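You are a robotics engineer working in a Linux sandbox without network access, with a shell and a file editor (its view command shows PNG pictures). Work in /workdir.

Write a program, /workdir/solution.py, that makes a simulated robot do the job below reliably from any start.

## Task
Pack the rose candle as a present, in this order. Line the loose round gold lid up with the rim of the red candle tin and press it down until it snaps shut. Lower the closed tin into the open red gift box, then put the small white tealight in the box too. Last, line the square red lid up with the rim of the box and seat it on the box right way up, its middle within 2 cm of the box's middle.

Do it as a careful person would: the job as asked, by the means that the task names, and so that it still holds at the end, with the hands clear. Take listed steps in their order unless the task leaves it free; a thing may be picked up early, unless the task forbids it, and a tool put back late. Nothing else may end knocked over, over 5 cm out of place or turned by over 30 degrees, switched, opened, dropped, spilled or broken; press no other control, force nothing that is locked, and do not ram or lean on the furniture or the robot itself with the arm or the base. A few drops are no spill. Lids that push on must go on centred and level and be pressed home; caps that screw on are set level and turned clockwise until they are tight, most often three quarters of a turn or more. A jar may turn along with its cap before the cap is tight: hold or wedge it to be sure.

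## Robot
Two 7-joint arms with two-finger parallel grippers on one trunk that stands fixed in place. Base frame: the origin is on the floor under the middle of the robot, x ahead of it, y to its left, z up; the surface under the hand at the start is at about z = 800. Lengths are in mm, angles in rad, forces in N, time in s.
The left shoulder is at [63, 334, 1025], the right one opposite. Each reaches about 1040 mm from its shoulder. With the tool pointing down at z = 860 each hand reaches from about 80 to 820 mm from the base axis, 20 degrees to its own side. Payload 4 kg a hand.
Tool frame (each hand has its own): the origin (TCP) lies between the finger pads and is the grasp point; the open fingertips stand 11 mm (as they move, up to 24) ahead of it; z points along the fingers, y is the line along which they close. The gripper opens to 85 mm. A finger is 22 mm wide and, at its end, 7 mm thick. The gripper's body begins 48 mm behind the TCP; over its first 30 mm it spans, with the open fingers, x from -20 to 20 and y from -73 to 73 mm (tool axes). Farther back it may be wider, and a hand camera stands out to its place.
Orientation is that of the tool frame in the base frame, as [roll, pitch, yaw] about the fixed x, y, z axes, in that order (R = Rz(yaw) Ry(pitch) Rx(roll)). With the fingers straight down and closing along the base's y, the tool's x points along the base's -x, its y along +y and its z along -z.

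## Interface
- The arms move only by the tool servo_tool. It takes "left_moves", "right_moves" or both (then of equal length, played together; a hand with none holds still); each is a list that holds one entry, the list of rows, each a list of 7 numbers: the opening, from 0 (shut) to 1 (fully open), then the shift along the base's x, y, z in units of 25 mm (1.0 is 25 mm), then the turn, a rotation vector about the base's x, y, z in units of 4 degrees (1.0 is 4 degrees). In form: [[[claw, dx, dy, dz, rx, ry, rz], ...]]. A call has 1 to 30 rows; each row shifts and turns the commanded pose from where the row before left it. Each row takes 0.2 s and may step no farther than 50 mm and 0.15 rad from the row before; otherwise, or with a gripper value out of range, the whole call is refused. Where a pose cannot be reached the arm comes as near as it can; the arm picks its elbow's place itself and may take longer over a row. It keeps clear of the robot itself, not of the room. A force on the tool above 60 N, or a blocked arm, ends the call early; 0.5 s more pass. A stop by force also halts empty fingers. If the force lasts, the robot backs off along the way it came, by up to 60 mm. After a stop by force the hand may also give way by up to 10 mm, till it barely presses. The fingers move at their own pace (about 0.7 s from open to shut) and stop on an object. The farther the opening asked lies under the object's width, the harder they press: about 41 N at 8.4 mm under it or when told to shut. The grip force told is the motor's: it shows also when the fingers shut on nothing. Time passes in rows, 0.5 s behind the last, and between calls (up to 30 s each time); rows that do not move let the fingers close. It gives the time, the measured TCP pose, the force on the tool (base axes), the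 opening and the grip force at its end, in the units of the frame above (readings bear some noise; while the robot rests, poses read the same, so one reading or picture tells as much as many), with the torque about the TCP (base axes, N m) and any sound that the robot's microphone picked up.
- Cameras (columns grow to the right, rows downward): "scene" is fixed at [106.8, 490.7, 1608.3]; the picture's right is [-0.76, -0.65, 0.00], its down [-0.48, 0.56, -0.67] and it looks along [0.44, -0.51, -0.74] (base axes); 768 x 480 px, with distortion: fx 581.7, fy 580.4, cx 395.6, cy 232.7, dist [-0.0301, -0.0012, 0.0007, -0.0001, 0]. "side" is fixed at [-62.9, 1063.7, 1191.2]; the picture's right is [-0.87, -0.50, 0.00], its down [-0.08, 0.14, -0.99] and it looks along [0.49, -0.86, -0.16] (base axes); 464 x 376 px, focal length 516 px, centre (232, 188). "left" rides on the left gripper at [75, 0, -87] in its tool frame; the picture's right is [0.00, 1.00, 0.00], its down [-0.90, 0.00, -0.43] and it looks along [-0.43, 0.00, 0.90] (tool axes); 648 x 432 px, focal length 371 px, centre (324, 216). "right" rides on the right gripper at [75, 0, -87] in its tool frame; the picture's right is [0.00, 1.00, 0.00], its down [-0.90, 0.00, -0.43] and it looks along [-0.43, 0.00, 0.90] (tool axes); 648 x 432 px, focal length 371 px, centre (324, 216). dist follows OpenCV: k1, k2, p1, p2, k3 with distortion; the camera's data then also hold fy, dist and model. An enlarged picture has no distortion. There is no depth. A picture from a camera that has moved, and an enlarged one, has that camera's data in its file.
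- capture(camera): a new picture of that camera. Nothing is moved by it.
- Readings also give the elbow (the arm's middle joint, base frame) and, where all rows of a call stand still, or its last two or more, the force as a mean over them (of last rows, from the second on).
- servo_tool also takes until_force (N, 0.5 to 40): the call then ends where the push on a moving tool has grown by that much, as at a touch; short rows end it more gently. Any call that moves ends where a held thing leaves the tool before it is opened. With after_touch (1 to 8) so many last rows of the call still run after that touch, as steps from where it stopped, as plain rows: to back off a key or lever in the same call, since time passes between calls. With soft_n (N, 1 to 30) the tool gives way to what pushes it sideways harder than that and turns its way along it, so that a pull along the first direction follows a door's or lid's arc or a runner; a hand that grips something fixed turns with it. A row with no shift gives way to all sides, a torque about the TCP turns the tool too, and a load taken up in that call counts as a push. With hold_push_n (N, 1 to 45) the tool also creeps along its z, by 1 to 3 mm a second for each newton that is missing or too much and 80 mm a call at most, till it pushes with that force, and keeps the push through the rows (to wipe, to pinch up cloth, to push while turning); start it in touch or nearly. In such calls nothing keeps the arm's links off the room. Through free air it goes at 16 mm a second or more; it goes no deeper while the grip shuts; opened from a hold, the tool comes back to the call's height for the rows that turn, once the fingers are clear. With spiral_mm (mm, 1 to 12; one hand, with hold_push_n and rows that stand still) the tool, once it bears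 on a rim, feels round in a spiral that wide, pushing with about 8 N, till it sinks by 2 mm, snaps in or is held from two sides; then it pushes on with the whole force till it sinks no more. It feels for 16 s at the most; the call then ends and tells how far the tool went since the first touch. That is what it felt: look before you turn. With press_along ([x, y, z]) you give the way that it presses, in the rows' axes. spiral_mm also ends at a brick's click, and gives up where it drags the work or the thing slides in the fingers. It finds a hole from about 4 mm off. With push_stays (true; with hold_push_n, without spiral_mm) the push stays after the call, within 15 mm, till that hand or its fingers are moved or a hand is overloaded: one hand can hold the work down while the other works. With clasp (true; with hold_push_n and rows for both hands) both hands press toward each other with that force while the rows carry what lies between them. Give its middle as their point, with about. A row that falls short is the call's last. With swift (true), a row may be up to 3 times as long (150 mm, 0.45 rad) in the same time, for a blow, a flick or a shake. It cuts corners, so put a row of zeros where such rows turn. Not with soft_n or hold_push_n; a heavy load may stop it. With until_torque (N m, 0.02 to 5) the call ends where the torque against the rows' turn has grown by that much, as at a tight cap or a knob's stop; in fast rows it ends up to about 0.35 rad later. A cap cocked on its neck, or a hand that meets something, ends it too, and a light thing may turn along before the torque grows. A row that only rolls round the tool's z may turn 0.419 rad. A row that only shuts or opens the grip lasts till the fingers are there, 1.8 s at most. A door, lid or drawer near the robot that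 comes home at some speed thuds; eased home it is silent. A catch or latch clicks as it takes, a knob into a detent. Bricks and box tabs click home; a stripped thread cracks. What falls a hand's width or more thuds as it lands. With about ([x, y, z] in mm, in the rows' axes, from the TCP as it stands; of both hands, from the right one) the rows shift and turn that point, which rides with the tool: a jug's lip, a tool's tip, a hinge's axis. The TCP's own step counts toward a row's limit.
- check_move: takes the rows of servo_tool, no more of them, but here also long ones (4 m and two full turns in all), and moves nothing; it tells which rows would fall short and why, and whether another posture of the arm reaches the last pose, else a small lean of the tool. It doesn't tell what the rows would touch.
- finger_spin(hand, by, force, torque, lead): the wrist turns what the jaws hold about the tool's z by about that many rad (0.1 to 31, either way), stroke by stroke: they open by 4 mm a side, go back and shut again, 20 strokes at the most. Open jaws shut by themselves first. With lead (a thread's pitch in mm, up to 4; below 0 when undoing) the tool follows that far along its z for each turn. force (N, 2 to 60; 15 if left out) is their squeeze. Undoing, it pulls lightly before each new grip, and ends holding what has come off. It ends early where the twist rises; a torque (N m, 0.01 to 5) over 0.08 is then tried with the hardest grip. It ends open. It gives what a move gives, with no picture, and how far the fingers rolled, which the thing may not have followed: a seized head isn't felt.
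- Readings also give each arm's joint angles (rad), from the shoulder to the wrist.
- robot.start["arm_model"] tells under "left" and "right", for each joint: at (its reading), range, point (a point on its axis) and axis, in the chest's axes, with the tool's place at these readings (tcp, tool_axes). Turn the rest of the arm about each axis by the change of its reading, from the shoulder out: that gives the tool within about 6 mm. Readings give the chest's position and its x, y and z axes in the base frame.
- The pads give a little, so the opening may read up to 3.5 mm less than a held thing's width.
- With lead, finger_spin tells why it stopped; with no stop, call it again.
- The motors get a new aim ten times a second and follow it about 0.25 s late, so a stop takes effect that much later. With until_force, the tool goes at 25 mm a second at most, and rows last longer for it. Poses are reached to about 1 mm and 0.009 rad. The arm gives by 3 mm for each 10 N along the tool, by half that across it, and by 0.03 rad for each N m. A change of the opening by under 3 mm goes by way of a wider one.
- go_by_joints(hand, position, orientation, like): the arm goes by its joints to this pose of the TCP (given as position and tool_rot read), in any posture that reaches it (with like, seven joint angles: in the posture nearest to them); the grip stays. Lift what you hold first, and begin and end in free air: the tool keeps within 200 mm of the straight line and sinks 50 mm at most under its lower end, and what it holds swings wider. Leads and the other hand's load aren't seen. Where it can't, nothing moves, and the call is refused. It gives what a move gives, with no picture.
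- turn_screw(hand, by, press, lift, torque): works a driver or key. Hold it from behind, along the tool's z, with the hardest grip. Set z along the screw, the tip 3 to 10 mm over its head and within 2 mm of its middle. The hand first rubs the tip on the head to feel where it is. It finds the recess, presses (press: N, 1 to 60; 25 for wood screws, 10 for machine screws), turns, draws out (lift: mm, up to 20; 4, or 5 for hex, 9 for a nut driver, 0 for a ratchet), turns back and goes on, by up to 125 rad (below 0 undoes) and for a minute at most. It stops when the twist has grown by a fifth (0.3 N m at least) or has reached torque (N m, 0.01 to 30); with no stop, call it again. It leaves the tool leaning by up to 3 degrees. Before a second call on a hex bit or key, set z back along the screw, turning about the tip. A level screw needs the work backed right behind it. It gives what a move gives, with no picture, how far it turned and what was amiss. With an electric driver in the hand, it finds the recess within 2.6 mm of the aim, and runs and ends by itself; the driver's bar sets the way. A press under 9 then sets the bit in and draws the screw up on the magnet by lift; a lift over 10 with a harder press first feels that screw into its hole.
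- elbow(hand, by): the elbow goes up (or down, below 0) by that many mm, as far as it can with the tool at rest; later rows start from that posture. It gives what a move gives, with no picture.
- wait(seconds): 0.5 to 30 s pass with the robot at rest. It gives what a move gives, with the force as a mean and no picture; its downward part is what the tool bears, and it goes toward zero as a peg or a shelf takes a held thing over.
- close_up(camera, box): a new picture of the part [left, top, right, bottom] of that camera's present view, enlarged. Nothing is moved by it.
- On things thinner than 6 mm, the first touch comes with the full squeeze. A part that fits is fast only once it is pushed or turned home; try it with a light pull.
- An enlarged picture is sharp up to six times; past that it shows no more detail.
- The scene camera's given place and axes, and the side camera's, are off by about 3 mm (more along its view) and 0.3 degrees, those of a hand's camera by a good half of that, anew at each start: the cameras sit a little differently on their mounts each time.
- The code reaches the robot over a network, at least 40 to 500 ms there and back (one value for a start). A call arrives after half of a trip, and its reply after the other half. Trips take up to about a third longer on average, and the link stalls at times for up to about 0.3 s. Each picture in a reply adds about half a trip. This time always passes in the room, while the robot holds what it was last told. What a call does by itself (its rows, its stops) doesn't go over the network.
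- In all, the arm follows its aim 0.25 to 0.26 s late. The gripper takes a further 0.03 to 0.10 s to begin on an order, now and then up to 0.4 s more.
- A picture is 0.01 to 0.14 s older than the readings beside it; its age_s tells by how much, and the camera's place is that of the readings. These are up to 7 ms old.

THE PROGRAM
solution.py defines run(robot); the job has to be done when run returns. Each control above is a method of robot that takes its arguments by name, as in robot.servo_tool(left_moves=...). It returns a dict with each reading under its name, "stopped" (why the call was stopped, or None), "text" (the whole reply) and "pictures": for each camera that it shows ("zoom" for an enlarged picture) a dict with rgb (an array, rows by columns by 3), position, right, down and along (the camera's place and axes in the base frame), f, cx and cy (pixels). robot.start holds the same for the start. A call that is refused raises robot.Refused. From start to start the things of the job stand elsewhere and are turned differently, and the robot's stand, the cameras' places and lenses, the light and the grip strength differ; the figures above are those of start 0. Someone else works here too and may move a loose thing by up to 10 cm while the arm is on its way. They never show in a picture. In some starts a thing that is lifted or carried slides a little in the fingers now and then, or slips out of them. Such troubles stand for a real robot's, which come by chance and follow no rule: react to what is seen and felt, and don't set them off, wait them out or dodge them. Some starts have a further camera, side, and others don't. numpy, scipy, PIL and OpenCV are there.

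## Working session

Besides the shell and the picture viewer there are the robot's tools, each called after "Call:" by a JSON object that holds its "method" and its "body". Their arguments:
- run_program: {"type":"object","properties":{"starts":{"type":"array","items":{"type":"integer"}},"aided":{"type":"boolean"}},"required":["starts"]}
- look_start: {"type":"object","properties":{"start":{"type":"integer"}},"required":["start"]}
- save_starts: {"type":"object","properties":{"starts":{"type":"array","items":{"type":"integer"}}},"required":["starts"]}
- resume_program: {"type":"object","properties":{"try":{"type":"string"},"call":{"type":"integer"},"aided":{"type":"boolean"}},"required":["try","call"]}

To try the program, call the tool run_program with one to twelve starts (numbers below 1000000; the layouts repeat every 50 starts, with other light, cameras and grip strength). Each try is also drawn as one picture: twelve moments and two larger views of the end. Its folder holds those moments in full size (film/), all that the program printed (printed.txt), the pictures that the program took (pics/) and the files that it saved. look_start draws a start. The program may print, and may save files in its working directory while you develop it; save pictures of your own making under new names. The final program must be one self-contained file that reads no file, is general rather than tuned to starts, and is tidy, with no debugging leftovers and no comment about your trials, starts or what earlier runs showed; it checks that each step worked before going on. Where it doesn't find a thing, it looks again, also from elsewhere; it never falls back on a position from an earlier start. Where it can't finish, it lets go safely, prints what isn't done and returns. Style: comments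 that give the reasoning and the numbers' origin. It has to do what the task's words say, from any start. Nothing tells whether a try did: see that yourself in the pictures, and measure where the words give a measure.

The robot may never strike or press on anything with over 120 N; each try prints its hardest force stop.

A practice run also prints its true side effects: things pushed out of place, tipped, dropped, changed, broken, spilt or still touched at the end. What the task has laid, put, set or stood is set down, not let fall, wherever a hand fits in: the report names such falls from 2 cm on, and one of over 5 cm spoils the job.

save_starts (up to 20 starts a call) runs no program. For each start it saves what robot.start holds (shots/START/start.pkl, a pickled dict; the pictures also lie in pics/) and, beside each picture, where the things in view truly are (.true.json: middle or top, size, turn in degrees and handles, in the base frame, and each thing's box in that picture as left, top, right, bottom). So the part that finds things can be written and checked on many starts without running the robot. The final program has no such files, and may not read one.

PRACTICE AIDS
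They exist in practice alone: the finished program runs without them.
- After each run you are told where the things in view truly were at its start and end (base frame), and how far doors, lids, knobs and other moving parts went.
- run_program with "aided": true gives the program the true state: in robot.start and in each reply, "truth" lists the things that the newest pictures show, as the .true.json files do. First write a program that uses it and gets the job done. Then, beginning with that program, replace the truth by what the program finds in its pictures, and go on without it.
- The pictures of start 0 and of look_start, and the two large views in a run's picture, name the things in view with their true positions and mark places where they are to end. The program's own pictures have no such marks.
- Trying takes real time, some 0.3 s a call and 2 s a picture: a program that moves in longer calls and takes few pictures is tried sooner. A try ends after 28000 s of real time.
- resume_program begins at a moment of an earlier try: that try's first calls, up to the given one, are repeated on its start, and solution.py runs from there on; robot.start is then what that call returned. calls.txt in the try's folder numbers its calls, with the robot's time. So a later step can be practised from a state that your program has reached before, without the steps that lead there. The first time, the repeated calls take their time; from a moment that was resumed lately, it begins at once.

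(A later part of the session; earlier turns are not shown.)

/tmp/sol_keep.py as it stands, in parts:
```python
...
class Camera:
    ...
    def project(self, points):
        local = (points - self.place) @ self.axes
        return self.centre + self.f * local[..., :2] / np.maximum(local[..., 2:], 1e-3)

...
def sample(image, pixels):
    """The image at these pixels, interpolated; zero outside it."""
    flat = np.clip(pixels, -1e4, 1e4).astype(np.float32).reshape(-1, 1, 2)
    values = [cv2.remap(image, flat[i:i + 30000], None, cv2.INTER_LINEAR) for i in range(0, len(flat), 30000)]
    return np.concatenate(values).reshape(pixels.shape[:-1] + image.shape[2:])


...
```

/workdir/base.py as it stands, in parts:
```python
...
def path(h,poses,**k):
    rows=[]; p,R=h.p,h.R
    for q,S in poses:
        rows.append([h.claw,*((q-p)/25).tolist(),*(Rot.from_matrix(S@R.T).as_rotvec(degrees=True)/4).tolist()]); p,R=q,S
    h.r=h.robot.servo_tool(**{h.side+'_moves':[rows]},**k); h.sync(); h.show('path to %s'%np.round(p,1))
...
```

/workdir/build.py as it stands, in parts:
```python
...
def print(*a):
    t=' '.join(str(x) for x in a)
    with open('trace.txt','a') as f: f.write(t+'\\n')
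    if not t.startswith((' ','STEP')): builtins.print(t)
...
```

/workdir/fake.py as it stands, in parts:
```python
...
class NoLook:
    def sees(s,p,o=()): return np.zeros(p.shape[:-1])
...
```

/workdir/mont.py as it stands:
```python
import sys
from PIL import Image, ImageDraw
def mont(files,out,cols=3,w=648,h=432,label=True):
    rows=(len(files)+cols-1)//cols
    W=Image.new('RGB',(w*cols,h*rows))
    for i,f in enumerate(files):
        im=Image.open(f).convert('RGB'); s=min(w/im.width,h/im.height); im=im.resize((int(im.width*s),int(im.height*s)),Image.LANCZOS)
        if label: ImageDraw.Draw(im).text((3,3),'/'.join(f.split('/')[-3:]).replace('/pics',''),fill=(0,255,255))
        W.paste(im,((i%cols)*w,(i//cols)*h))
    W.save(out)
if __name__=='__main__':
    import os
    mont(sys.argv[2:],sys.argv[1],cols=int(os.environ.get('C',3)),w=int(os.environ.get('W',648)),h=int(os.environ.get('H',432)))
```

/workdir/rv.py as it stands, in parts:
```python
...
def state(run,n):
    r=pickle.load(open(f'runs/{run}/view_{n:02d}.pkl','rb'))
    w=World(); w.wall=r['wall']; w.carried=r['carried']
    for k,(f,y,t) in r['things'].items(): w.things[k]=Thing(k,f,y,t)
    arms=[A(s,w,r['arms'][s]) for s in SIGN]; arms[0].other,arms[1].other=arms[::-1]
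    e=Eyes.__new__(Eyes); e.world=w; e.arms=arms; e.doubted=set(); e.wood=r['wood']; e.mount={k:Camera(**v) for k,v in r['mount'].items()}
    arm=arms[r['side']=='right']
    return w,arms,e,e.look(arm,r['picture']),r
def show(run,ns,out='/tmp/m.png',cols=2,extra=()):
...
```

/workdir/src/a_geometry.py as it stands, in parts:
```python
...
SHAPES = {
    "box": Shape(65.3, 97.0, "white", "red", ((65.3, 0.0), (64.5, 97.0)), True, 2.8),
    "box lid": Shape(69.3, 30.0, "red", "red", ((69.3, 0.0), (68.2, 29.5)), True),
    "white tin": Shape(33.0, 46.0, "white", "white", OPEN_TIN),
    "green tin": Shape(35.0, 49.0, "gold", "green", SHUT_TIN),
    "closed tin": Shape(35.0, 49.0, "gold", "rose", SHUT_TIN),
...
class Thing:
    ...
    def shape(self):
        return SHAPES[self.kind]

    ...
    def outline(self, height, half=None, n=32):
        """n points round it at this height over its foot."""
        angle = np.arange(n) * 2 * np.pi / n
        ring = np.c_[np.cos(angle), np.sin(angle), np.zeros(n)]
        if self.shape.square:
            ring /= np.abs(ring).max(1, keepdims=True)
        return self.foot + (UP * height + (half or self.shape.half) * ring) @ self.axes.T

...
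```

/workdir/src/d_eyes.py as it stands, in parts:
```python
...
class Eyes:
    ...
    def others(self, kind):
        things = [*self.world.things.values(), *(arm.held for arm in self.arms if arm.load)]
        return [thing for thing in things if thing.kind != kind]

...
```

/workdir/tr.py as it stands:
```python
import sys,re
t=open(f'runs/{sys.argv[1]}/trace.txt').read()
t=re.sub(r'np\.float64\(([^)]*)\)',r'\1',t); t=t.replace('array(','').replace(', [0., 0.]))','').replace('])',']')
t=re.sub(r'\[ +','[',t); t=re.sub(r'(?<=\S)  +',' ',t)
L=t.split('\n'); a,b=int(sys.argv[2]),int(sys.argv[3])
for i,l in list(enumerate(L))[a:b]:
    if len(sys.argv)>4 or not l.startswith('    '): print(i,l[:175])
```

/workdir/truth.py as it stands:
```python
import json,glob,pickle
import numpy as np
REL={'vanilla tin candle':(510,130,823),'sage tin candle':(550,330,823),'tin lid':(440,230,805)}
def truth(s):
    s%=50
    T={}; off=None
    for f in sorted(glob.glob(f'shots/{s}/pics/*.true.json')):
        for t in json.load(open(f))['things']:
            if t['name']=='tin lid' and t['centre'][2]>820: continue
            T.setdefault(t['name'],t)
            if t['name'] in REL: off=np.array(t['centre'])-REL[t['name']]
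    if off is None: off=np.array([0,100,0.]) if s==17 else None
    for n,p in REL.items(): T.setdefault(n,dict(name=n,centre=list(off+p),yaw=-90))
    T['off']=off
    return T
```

```bash
cd /workdir && n=$(grep -n "DROP gold" runs/021_start55/trace.txt | cut -d: -f1); python3 tr.py 021_start55 $((n-1)) $((n+100)) | grep -v "wall\|white tin\|green tin\|locate box\|locate tealight"
```

```text
48 Setback: DROP gold lid at row 5 of 15, [555. 380. 906.].
54   view 8 left
57   view 9 left
61   view 10 right
64   view 11 right
67   locate closed tin ([766.8, 353.1, 800. ], 0.0 merit 0.19 old None moved None NOT SURE
72   locate tin ([767.5, 352.7, 800. ], 0.0 merit 0.61 old ('0.61', [0.74, 0.31, 5.62]) moved 2.0 
73   locate gold lid ([546.6, 368.5, 800. ], 0.0 merit 0.93 old None moved None 
75 STEP close_tin
76   plan gold lid left 0.39 [547. 369. 820. 241. 21.] [767. 353. 859. 330. 21.]
79   view 12 left
80   locate gold lid ([548.4, 369.4, 800. ], 0.0 merit 1.09 old ('1.09', [0.71, 0.5 , 1. ]) moved 2.0 
83   view 13 left
84   locate gold lid ([581.5, 291.1, 844.1], 0.0, [1., -4.]) merit 0.33 old ('0.15', [0.03, 0.41, 0.54]) moved 95.7 NOT SURE
86   plan gold lid left 0.33 [549. 370. 820. 241. 21.] [767. 353. 859. 330. 21.]
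89   view 14 left
90   locate gold lid ([548.6, 369.4, 800. ], 0.0 merit 0.79 old ('0.79', [0.38, 0.48, 1. ]) moved 0.2 
93   view 15 left
94   locate gold lid ([548.2, 368.7, 800. ], 0.0 merit 0.15 old ('0.15', [0.03, 0.39, 0.5 ]) moved 0.8 NOT SURE
96   plan gold lid left 0.33 [549. 370. 820. 241. 21.] [767. 353. 859. 330. 21.]
99   view 16 left
100   locate gold lid ([548.4, 369.4, 800. ], 0.0 merit 0.77 old ('0.77', [0.35, 0.49, 1. ]) moved 0.2 
103   view 17 left
104   locate gold lid ([548.4, 369.4, 800. ], 0.0 merit 0.16 old ('0.16', [0.03, 0.41, 0.54]) moved 0.0 NOT SURE
106   plan gold lid left 0.33 [549. 370. 820. 241. 21.] [767. 353. 859. 330. 21.]
109   view 18 left
110   locate gold lid ([548.5, 369.1, 800. ], 0.0 merit 0.79 old ('0.79', [0.37, 0.49, 1. ]) moved 0.3 
113   view 19 left
114   locate gold lid ([548.5, 369.1, 800. ], 0.0 merit 0.15 old ('0.15', [0.03, 0.41, 0.54]) moved 0.0 NOT SURE
116   plan gold lid left 0.33 [549. 370. 820. 241. 21.] [767. 353. 859. 330. 21.]
119   view 20 left
120   locate gold lid ([548.5, 369.1, 800. ], 0.0 merit 0.78 old ('0.78', [0.36, 0.5 , 1. ]) moved 0.0 
123   view 21 left
124   locate gold lid ([548.1, 369. , 800. ], 0.0 merit 0.15 old ('0.15', [0.03, 0.41, 0.58]) moved 0.4 NOT SURE
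126 Setback: the gold lid does not stay in one place.
133   view 22 left
136   view 23 left
140   view 24 right
143   view 25 right
146   locate closed tin ([768.1, 353.3, 800. ], 0.0 merit 0.22 old None moved None NOT SURE
```

```bash
cd /workdir && export OMP_NUM_THREADS=1 && python3 -c "
from rv import *
show('021_start55',[12,13],'/tmp/a.png'); show('021_start53',[22,23],'/tmp/b.png'); show('021_start52',[18,19],'/tmp/c.png')
from mont import mont
mont(['/tmp/a.png','/tmp/b.png','/tmp/c.png'],'/tmp/m.png',cols=1,w=1296,h=432,label=False)
" && echo ok
```

```text
ok
```

View /tmp/m.png

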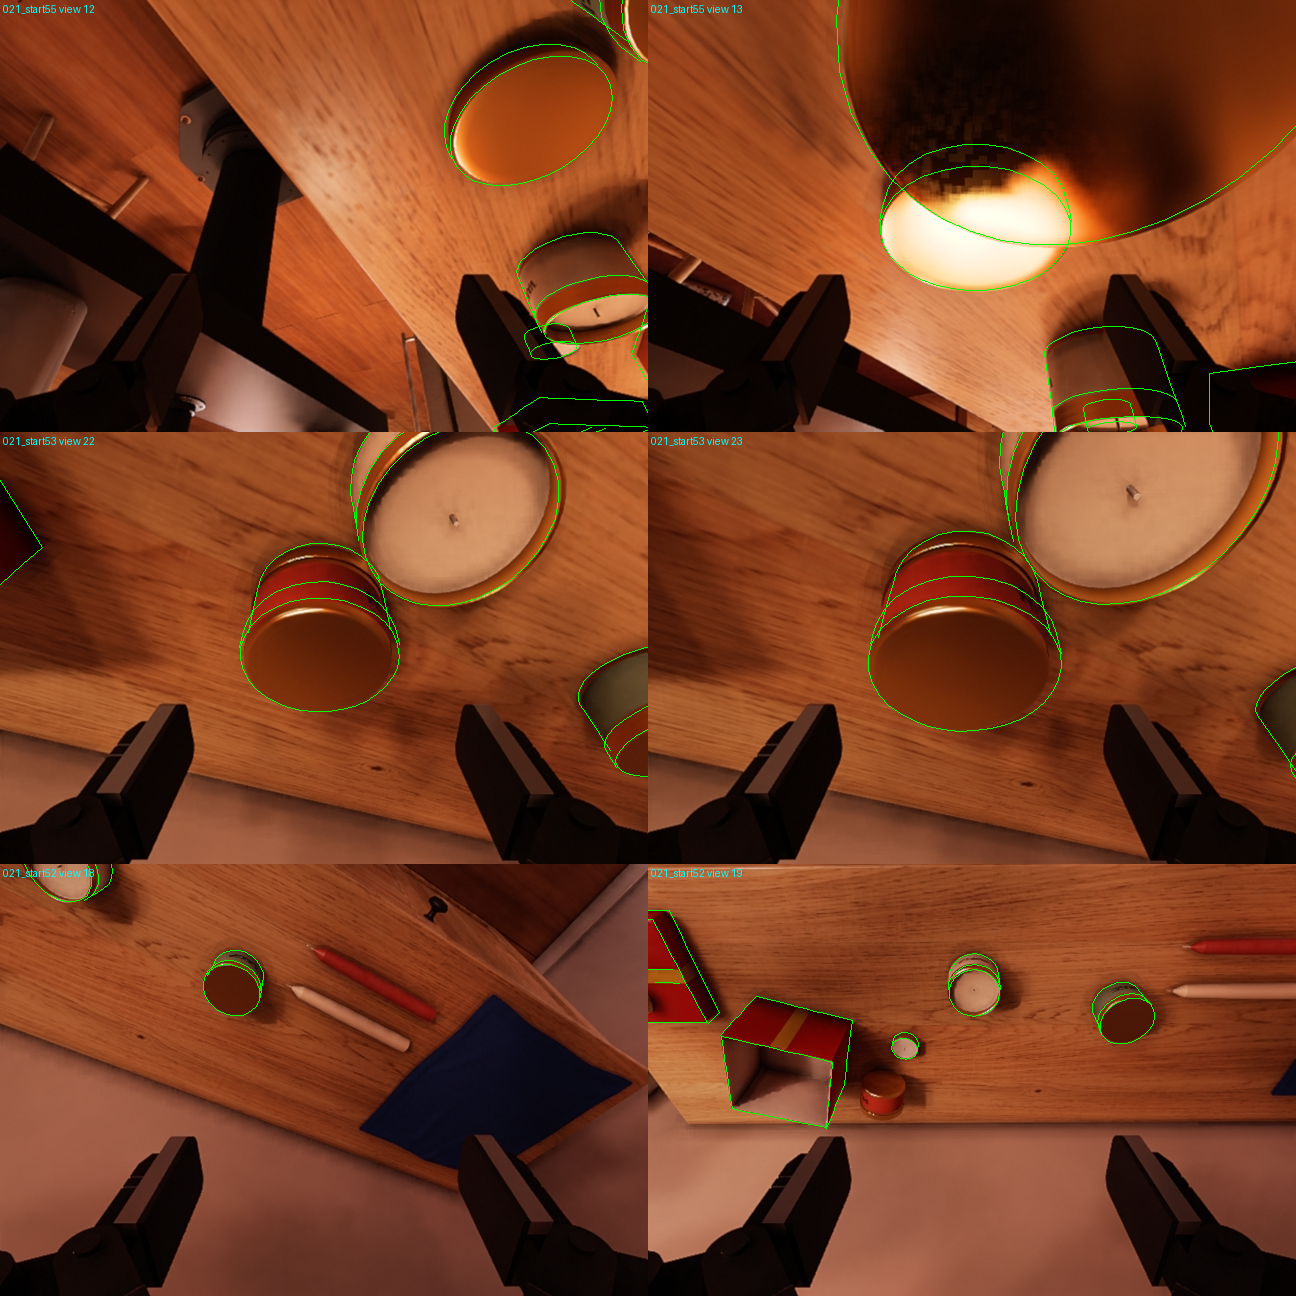

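```bash
cd /workdir && export OMP_NUM_THREADS=1 && cp -r src src_v1 && cat > /tmp/g.py <<'E'
import sys,glob; sys.path.insert(0,'/workdir')
from rv import *
import re
rows=[]
for f in sorted(glob.glob('runs/02[01]_*/view_*.pkl')+glob.glob('runs/015_*/view_*.pkl')):
    run=f.split('/')[1]; n=int(re.findall(r'view_(\d+)',f)[0])
    if n>30: continue
    w,arms,e,look,r=state(run,n)
    for k,t in w.things.items():
        pts=np.vstack([t.outline(t.shape.height,t.shape.half*s,16) for s in (.3,.6,.85)])
        seen=look.sees(pts,e.others(k))>0.5
        if seen.sum()<20: continue
        rgb=sample(look.rgb,look.camera.project(pts))[seen]
        rows.append((k,run,n,(rgb[:,0]>245).mean(),(rgb[:,1]>200).mean(),(rgb[:,1]>225).mean()))
for k in SHAPES:
    R=[r for r in rows if r[0]==k]; a=np.array([r[3:] for r in R])
    print(k,len(R),'share of views with >30% clipped: R',(a[:,0]>.3).mean().round(3),'G200',(a[:,1]>.3).mean().round(3),'G225',(a[:,2]>.3).mean().round(3),[(r[1],r[2]) for r in R if r[4]>.3][:6])
E
python3 /tmp/g.py
```

```text
box 196 share of views with >30% clipped: R 0.0 G200 0.0 G225 0.0 []
box lid 228 share of views with >30% clipped: R 0.0 G200 0.0 G225 0.0 []
white tin 165 share of views with >30% clipped: R 0.006 G200 0.0 G225 0.0 []
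green tin 93 share of views with >30% clipped: R 0.0 G200 0.011 G225 0.011 [('020_start16', 10)]
closed tin 173 share of views with >30% clipped: R 0.0 G200 0.0 G225 0.0 []
tin 93 share of views with >30% clipped: R 0.0 G200 0.0 G225 0.0 []
gold lid 97 share of views with >30% clipped: R 0.113 G200 0.082 G225 0.082 [('015_start12', 8), ('021_start52', 12), ('021_start52', 13), ('021_start55', 13), ('021_start55', 15), ('021_start55', 17)]
tealight 203 share of views with >30% clipped: R 0.015 G200 0.0 G225 0.0 []
```

```bash
cd /workdir && cat sub.py && python3 tr.py 021_start54 45 260 | grep -v "wall\|white tin\|green tin\|locate box\|locate tealight\|view" | head -70; cat fake.py
```

```text
def sub(f,*pairs):
    s=open(f).read()
    for a,b in pairs:
        assert s.count(a)==1,(f,a,s.count(a))
        s=s.replace(a,b)
    open(f,'w').write(s)
46 Setback: DROP gold lid at row 6 of 11, [501. 233. 905.].
65   locate closed tin ([659.3, 102.8, 800. ], 0.0 merit 0.27 old None moved None NOT SURE
70   locate tin ([661.2, 101.9, 800. ], 0.0 merit 0.80 old ('0.78', [0.8 , 0.36, 7.04]) moved 1.7 
71   locate gold lid ([477.2, 245.9, 800. ], 0.0 merit 0.86 old None moved None 
73 STEP close_tin
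74   plan gold lid left 0.25 [477. 248. 819. 287. -10.] [663. 103. 858. 210. -10.]
79   locate gold lid ([478. , 247.6, 800. ], 0.0 merit 0.97 old ('0.97', [0.65, 0.46, 1. ]) moved 1.8 
83   locate gold lid ([477.9, 248.2, 800. ], 0.0 merit 0.89 old ('0.89', [0.65, 0.43, 1. ]) moved 0.6 
92   in hand gold lid foot change [-0.6 -0.2 -0.9] lean -0.5 twist 0.0 tilt [-0.7 0.4] sharp 0.52 suits 0.31
93   locate tin ([662.6, 104.4, 800. ], 0.0 merit 1.05 old ('1.05', [0.69, 0.48, 1.02]) moved 2.9 
98   hook: met True low side under rim 2.3 of 5.5
103   hook: sunk 1.8 moved [5.5 2. -1.8]
105 MISSED RIM
108   in hand gold lid foot change [-0.6 0. 4.1] lean -4.4 twist 0.0 tilt [-1.8 4. ] sharp 0.52 suits 0.32
109   locate tin ([667.6, 107.4, 800. ], 0.0 merit 1.09 old ('1.09', [0.71, 0.49, 1.04]) moved 5.8 
112   in hand gold lid foot change [-0.3 0.1 0.5] lean -0.8 twist 0.0 tilt [-0.6 0.6] sharp 0.52 suits 0.31
113   locate tin ([668.2, 107.2, 800. ], 0.0 merit 1.09 old ('1.09', [0.7 , 0.5 , 1.05]) moved 0.7 
116 Setback: the gold lid slipped out of the fingers.
135   locate closed tin ([670.7, 100.1, 800. ], 0.0 merit 0.28 old None moved None NOT SURE
140   locate tin ([672. , 101.9, 800. ], 0.0 merit 0.55 old ('0.54', [0.69, 0.3 , 7.11]) moved 6.5 
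141   locate gold lid ([559. , -267.2, 837.1], 0.0, [6., -8.]) merit 0.26 old None moved None NOT SURE
143   locate gold lid ([559. , -267.2, 837.1], 0.0, [6., -8.]) merit 0.26 old None moved None NOT SURE
144 LOOK AGAIN ['gold lid'] [420. -54.01889099 800. ]
148   locate closed tin ([670.8, 100.1, 800. ], 0.0 merit 0.28 old None moved None NOT SURE
153   locate tin ([672. , 101.9, 800. ], 0.0 merit 0.55 old ('0.55', [0.69, 0.3 , 7.43]) moved 0.0 
154   locate gold lid ([673.9, 71.7, 831.2], 0.0, [24., -6.]) merit 0.27 old None moved None NOT SURE
156   locate gold lid ([673.9, 71.7, 831.2], 0.0, [24., -6.]) merit 0.27 old None moved None NOT SURE
157 LOOK AGAIN ['gold lid'] [520. 26.23345404 800. ]
161   locate closed tin ([671.3, 100.7, 800. ], 0.0 merit 0.27 old None moved None NOT SURE
166   locate tin ([672.1, 102.4, 800. ], 0.0 merit 0.60 old ('0.60', [0.71, 0.31, 8.78]) moved 0.5 
167   locate gold lid ([686.9, 73.3, 800. ], 0.0 merit 0.39 old None moved None 
169 STEP close_tin
170   plan gold lid left 0.71 [688. 72. 819. 117. -10.] [674. 102. 858. 170. -10.]
174   locate gold lid ([680.9, 65.3, 826.9], 0.0, [-8., 8.]) merit 0.78 old ('0.46', [0.64, 0.3 , 0.54]) moved 28.7 
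175   plan gold lid left 0.43 [681. 66. 847. 107. -21.] [672. 103. 859. 120. -21.]
179   locate gold lid ([675.9, 74.5, 835.3], 0.0, [-2., 6.]) merit 0.61 old ('0.61', [0.5 , 0.36, 0.92]) moved 13.4 
180   plan gold lid left 0.63 [676. 75. 855. 107. -21.] [672. 103. 859. 120. -21.]
184   locate gold lid ([678.3, 79.1, 861.4], 0.0, [2., -5.]) merit 0.33 old ('0.25', [0.46, 0.21, 1. ]) moved 26.7 NOT SURE
185   plan gold lid left 1.15 [676. 75. 855. 107. -21.] [675. -53. 820. 100. -21.]
189   locate gold lid ([676.7, 79.2, 865.2], 0.0, [2., -0.]) merit 0.36 old ('0.23', [0.43, 0.2 , 1. ]) moved 30.3 NOT SURE
190 Setback: the left hand has no room to look at the gold lid.
209   locate closed tin ([670.6, 99.4, 800. ], 0.0 merit 0.26 old None moved None NOT SURE
214   locate tin ([672. , 101.7, 800. ], 0.0 merit 0.64 old ('0.64', [0.7 , 0.33, 6.4 ]) moved 0.8 
215   locate gold lid ([674.7, 73.3, 830.4], 0.0, [25., -1.]) merit 0.28 old ('0.28', [0.48, 0.22, 3.04]) moved 5.2 NOT SURE
217   locate gold lid ([674.7, 73.3, 830.4], 0.0, [25., -1.]) merit 0.28 old ('0.28', [0.48, 0.22, 3.04]) moved 5.2 NOT SURE
218 LOOK AGAIN ['gold lid'] [420. -54.40741232 800. ]
222   locate closed tin ([670.8, 99.7, 800. ], 0.0 merit 0.25 old None moved None NOT SURE
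227   locate tin ([672. , 101.7, 800. ], 0.0 merit 0.54 old ('0.54', [0.69, 0.29, 7.42]) moved 0.0 
228   locate gold lid ([559.5, -248. , 841. ], 0.0, [-4., 3.]) merit 0.27 old None moved None NOT SURE
230   locate gold lid ([559.5, -248. , 841. ], 0.0, [-4., 3.]) merit 0.27 old None moved None NOT SURE
231 LOOK AGAIN ['gold lid'] [520. 25.59809298 800. ]
235   locate closed tin ([671.2, 99.8, 800. ], 0.0 merit 0.27 old None moved None NOT SURE
240   locate tin ([672. , 102.1, 800. ], 0.0 merit 0.57 old ('0.57', [0.71, 0.3 , 8.28]) moved 0.4 
241   locate gold lid ([559.5, -248. , 841. ], 0.0, [-4., 3.]) merit 0.27 old None moved None NOT SURE
243   locate gold lid ([559.5, -248. , 841. ], 0.0, [-4., 3.]) merit 0.27 old None moved None NOT SURE
244 LOOK AGAIN ['gold lid'] [600. 405.60314023 800. ]
248   locate closed tin ([671.2, 99.8, 800. ], 0.0 merit 0.27 old None moved None NOT SURE
253   locate tin ([672. , 102.1, 800. ], 0.0 merit 0.57 old ('0.57', [0.71, 0.3 , 8.28]) moved 0.0 
254   locate gold lid ([559.5, -248. , 841. ], 0.0, [-4., 3.]) merit 0.27 old None moved None NOT SURE
256   locate gold lid ([559.5, -248. , 841. ], 0.0, [-4., 3.]) merit 0.27 old None moved None NOT SURE
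257 LOOK AGAIN ['gold lid'] [560. -74.39035462 800. ]
"""Kinematic stand-in for the robot: exercises planning and logic only."""
import pickle,sys,time,os,traceback
import numpy as np
import solution as S
from solution import *
from truth import truth
from builtins import print
NM={'tin':'rose tin candle','box':'gift box','tealight':'tealight','box lid':'box lid','white tin':'vanilla tin candle','green tin':'sage tin candle','gold lid':'tin lid'}
CZ={'tin':23,'box':48,'tealight':8.4,'box lid':26,'white tin':23,'green tin':23,'gold lid':5.3}
def layout(i):
    T=truth(i%20); off=T['off']; th={}
    for k,n in NM.items():
        if n in T: th[k]=Thing(k,np.array([*T[n]['centre'][:2],800.]),T[n]['yaw'])
    if i>=20:
        rng=np.random.default_rng(i); wall=800+off[0]
        for k in('box','box lid','tin','tealight'): th.pop(k)
        for k,(x0,x1,y0,y1) in {'box':(85,300,-140,0),'box lid':(100,260,-345,-215),'tin':(38,365,50,450),'tealight':(25,290,-160,230)}.items():
            while True:
                t=Thing(k,np.array([380+off[0]+rng.uniform(x0,x1),off[1]+rng.uniform(y0,y1),800]),rng.uniform(-180,180))
                if k=='tin' and t.foot[1]>340+off[1] and t.foot[0]<590+off[0]: continue
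                if all(o.distance(t.outline(5)).min()>16 and np.linalg.norm(o.foot-t.foot)>o.shape.half+t.shape.half for o in th.values()) and t.foot[0]<790: break
            th[k]=t
    return th,800+off[0]
class Fake:
    class Refused(Exception): pass
    def __init__(s,i):
        s.start=pickle.load(open(f'shots/{i%20}/start.pkl','rb')); s.th,s.wall=layout(i); s.t=0; s.calls=0
        s.st={}; s.closed=False; s.low=[100,100,100]
        for d in SIGN:
            a=Arm(s,d,None); s.st[d]=dict(p=a.frame[0],R=a.frame[1],h=a.pose[3],op=85.,held=None,q7=s.start[d+'_joint angles'][6])
        s.start['truth']=s.truth()
        for d in SIGN: s.start[d+'_joint angles']=[0]*6+[s.start[d+'_joint angles'][6]]
    def truth(s):
        return [dict(name=NM[k],centre=list((t.foot+UP*CZ[k]).round(1)),yaw=round(t.yaw,1),tilt=0,foot_top_z=[round(t.foot[2],1),0]) for k,t in s.th.items()]
    def reply(s,**k):
        r=dict(stopped=None,time=s.t,text='')
        for d,a in s.st.items():
            r.update({d+'_position':list(a['p']),d+'_tool_rot':list(Rotation.from_matrix(a['R']).as_euler('xyz')),d+'_opening':a['op'],d+'_force':[0,0,a.get('F',0)-(1.5 if a['held'] and s.closed and a['held'][0]=='gold lid' else 0)],d+'_joint angles':[0]*6+[a['q7']]})
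        r.update(k); return r
    def wait(s,seconds): return s.reply()
    def capture(s,camera):
        pic=dict(s.start['pictures'][camera]); pic['rgb']=pic['rgb'][:1,:1]
        return dict(pictures={camera:pic},truth=s.truth())
    def near(s,k,p,d): return np.hypot(*(s.th[k].foot-p)[:2])<d
    def support(s,k,foot,tilted):
        if k=='gold lid' and s.closed: return 38+(803 if s.near('box',foot,45) else 800)
        if k=='gold lid' and s.near('tin',foot,15): return 846 if tilted else 839.5
        if k=='tealight' and s.near('tin',foot,30): return s.th['tin'].foot[2]+49
        if k=='box lid' and s.near('box',foot,20): return 897 if tilted else 870.5
        return 800
    def servo_tool(s,left_moves=None,right_moves=None,**o):
        d='left' if left_moves else 'right'; rows=(left_moves or right_moves)[0]; a=s.st[d]; s.calls+=1; a['F']=0
        assert 1<=len(rows)<=30
        if 'hold_push_n' in o:
            if not s.closed and s.near('tin',a['p'],25) and s.near('tin',s.th['gold lid'].foot,5):
                s.closed=True; s.th['gold lid']=replace(s.th['gold lid'],foot=s.th['tin'].foot+UP*38); return s.reply(heard='snap')
            return s.reply()
        for row in rows:
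            assert np.linalg.norm(row[1:4])*25<=50 and np.radians(np.linalg.norm(row[4:])*4)<=.15 and 0<=row[0]<=1,row
            s.t+=.2; a['p']=a['p']+np.array(row[1:4])*25; a['R']=Rotation.from_rotvec(np.array(row[4:])*4,degrees=True).as_matrix()@a['R']
            R=a['R']; a['h']+=wrap(np.degrees(np.arctan2(-R[0,1],R[1,1]))-a['h'])
            pose=np.array([[*a['p'],a['h'],np.degrees(np.arctan2(R[:,2]@ahead(a['h']),-R[2,2]))]])
            _,_,roll,room=posture(d,pose); a['q7']=np.radians(180-roll[0])
            want=row[0]*85
            if a['held'] and want>a['op']+1: a['held']=None
            if not a['held']:
                for k,w,z in (('gold lid',70,5),('tealight',38,9),('box lid',18,40)):
                    t=s.th[k]
                    if want<w<=a['op'] and np.linalg.norm(t.foot+UP*z-a['p']-R[:,2]*(fingertip(w)-7))<(30 if w==18 else 12):
                        a['held']=(k,(t.foot-a['p'])@R,R.T@turn(UP,t.yaw)); a['op']=w
                if not a['held']: a['op']=want
            if a['held']:
                k,f,A=a['held']; W=R@A; foot=a['p']+R@f; z=s.support(k,foot,W[2,2]<.9995); hit=foot[2]<z and 'until_force' in o and row[3]<0 and not np.any(np.abs(row[4:])>1e-3)
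                if hit: a['p']=a['p']+UP*(z-foot[2]); foot[2]=z
                s.th[k]=Thing(k,foot,np.degrees(np.arctan2(W[1,0],W[0,0])))
                if k=='gold lid' and s.closed: s.th['tin']=Thing('tin',foot-UP*38)
                if k=='gold lid' and not s.closed and foot[2]<843 and s.near('tin',foot,15): s.th['tin']=Thing('tin',np.array([*foot[:2],800]))
                if k=='box lid' and foot[2]<890 and s.near('box',foot,15): s.th['box']=replace(s.th['box'],foot=np.array([*foot[:2],800]))
                if hit: return s.reply(stopped='touch as was asked')
            elif 'until_force' in o and a['op']<1 and s.near('gold lid',a['p'],30):
                low=a['p'][2]+24.2*R[2,2]-11*abs(R[2,0]); z=s.th['gold lid'].top[2]
                if low<z: a['p']=a['p']+UP*(z-low); return s.reply(stopped='touch as was asked')
        return s.reply()
class NoLook:
    def sees(s,p,o=()): return np.zeros(p.shape[:-1])
    def colour(s,n,p): return np.ones(p.shape[:-1])
class StubEyes:
    def __init__(s,robot,world,arms):
        s.r,s.world,s.arms=robot,world,arms; world.wall=robot.wall
        s.mount={a.side:Camera.of(robot.start['pictures'][a.side]).seen_from(*a.frame) for a in arms}; s.doubted=set()
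    def look(s,arm): return NoLook()
    def true(s,k):
        th=s.r.th
        return replace(th['tin'],kind=k) if k=='closed tin' else th[k]
    def find(s,kind,*arms): s.world.move(s.true(kind)); return s.world[kind]
    def take_stock(s,looks):
        for k in SHAPES:
            if k not in (('tin','gold lid') if s.world.snapped else ('closed tin',)): s.world.things[k]=s.true(k)
        return []
S.Eyes=StubEyes; S.find_wall=lambda looks:None
def one(i):
    log=[]; S.print=lambda *a:log.append(' '.join(map(str,a)))
    f=Fake(i); t0=time.time()
    try: S.run(f)
    except Exception: log.append(traceback.format_exc())
    open(f'/tmp/fake_{i}.txt','w').write('\n'.join(log))
    return i,round(time.time()-t0),round(f.t),[l for l in log if not l.startswith((' ','STEP'))]
if __name__=='__main__':
    from multiprocessing import Pool
    with Pool(2) as p:
        for r in p.imap(one,eval(sys.argv[1])):
            if r[3]!=['The present is packed.'] or len(sys.argv)>2: print(*r,flush=True)
```

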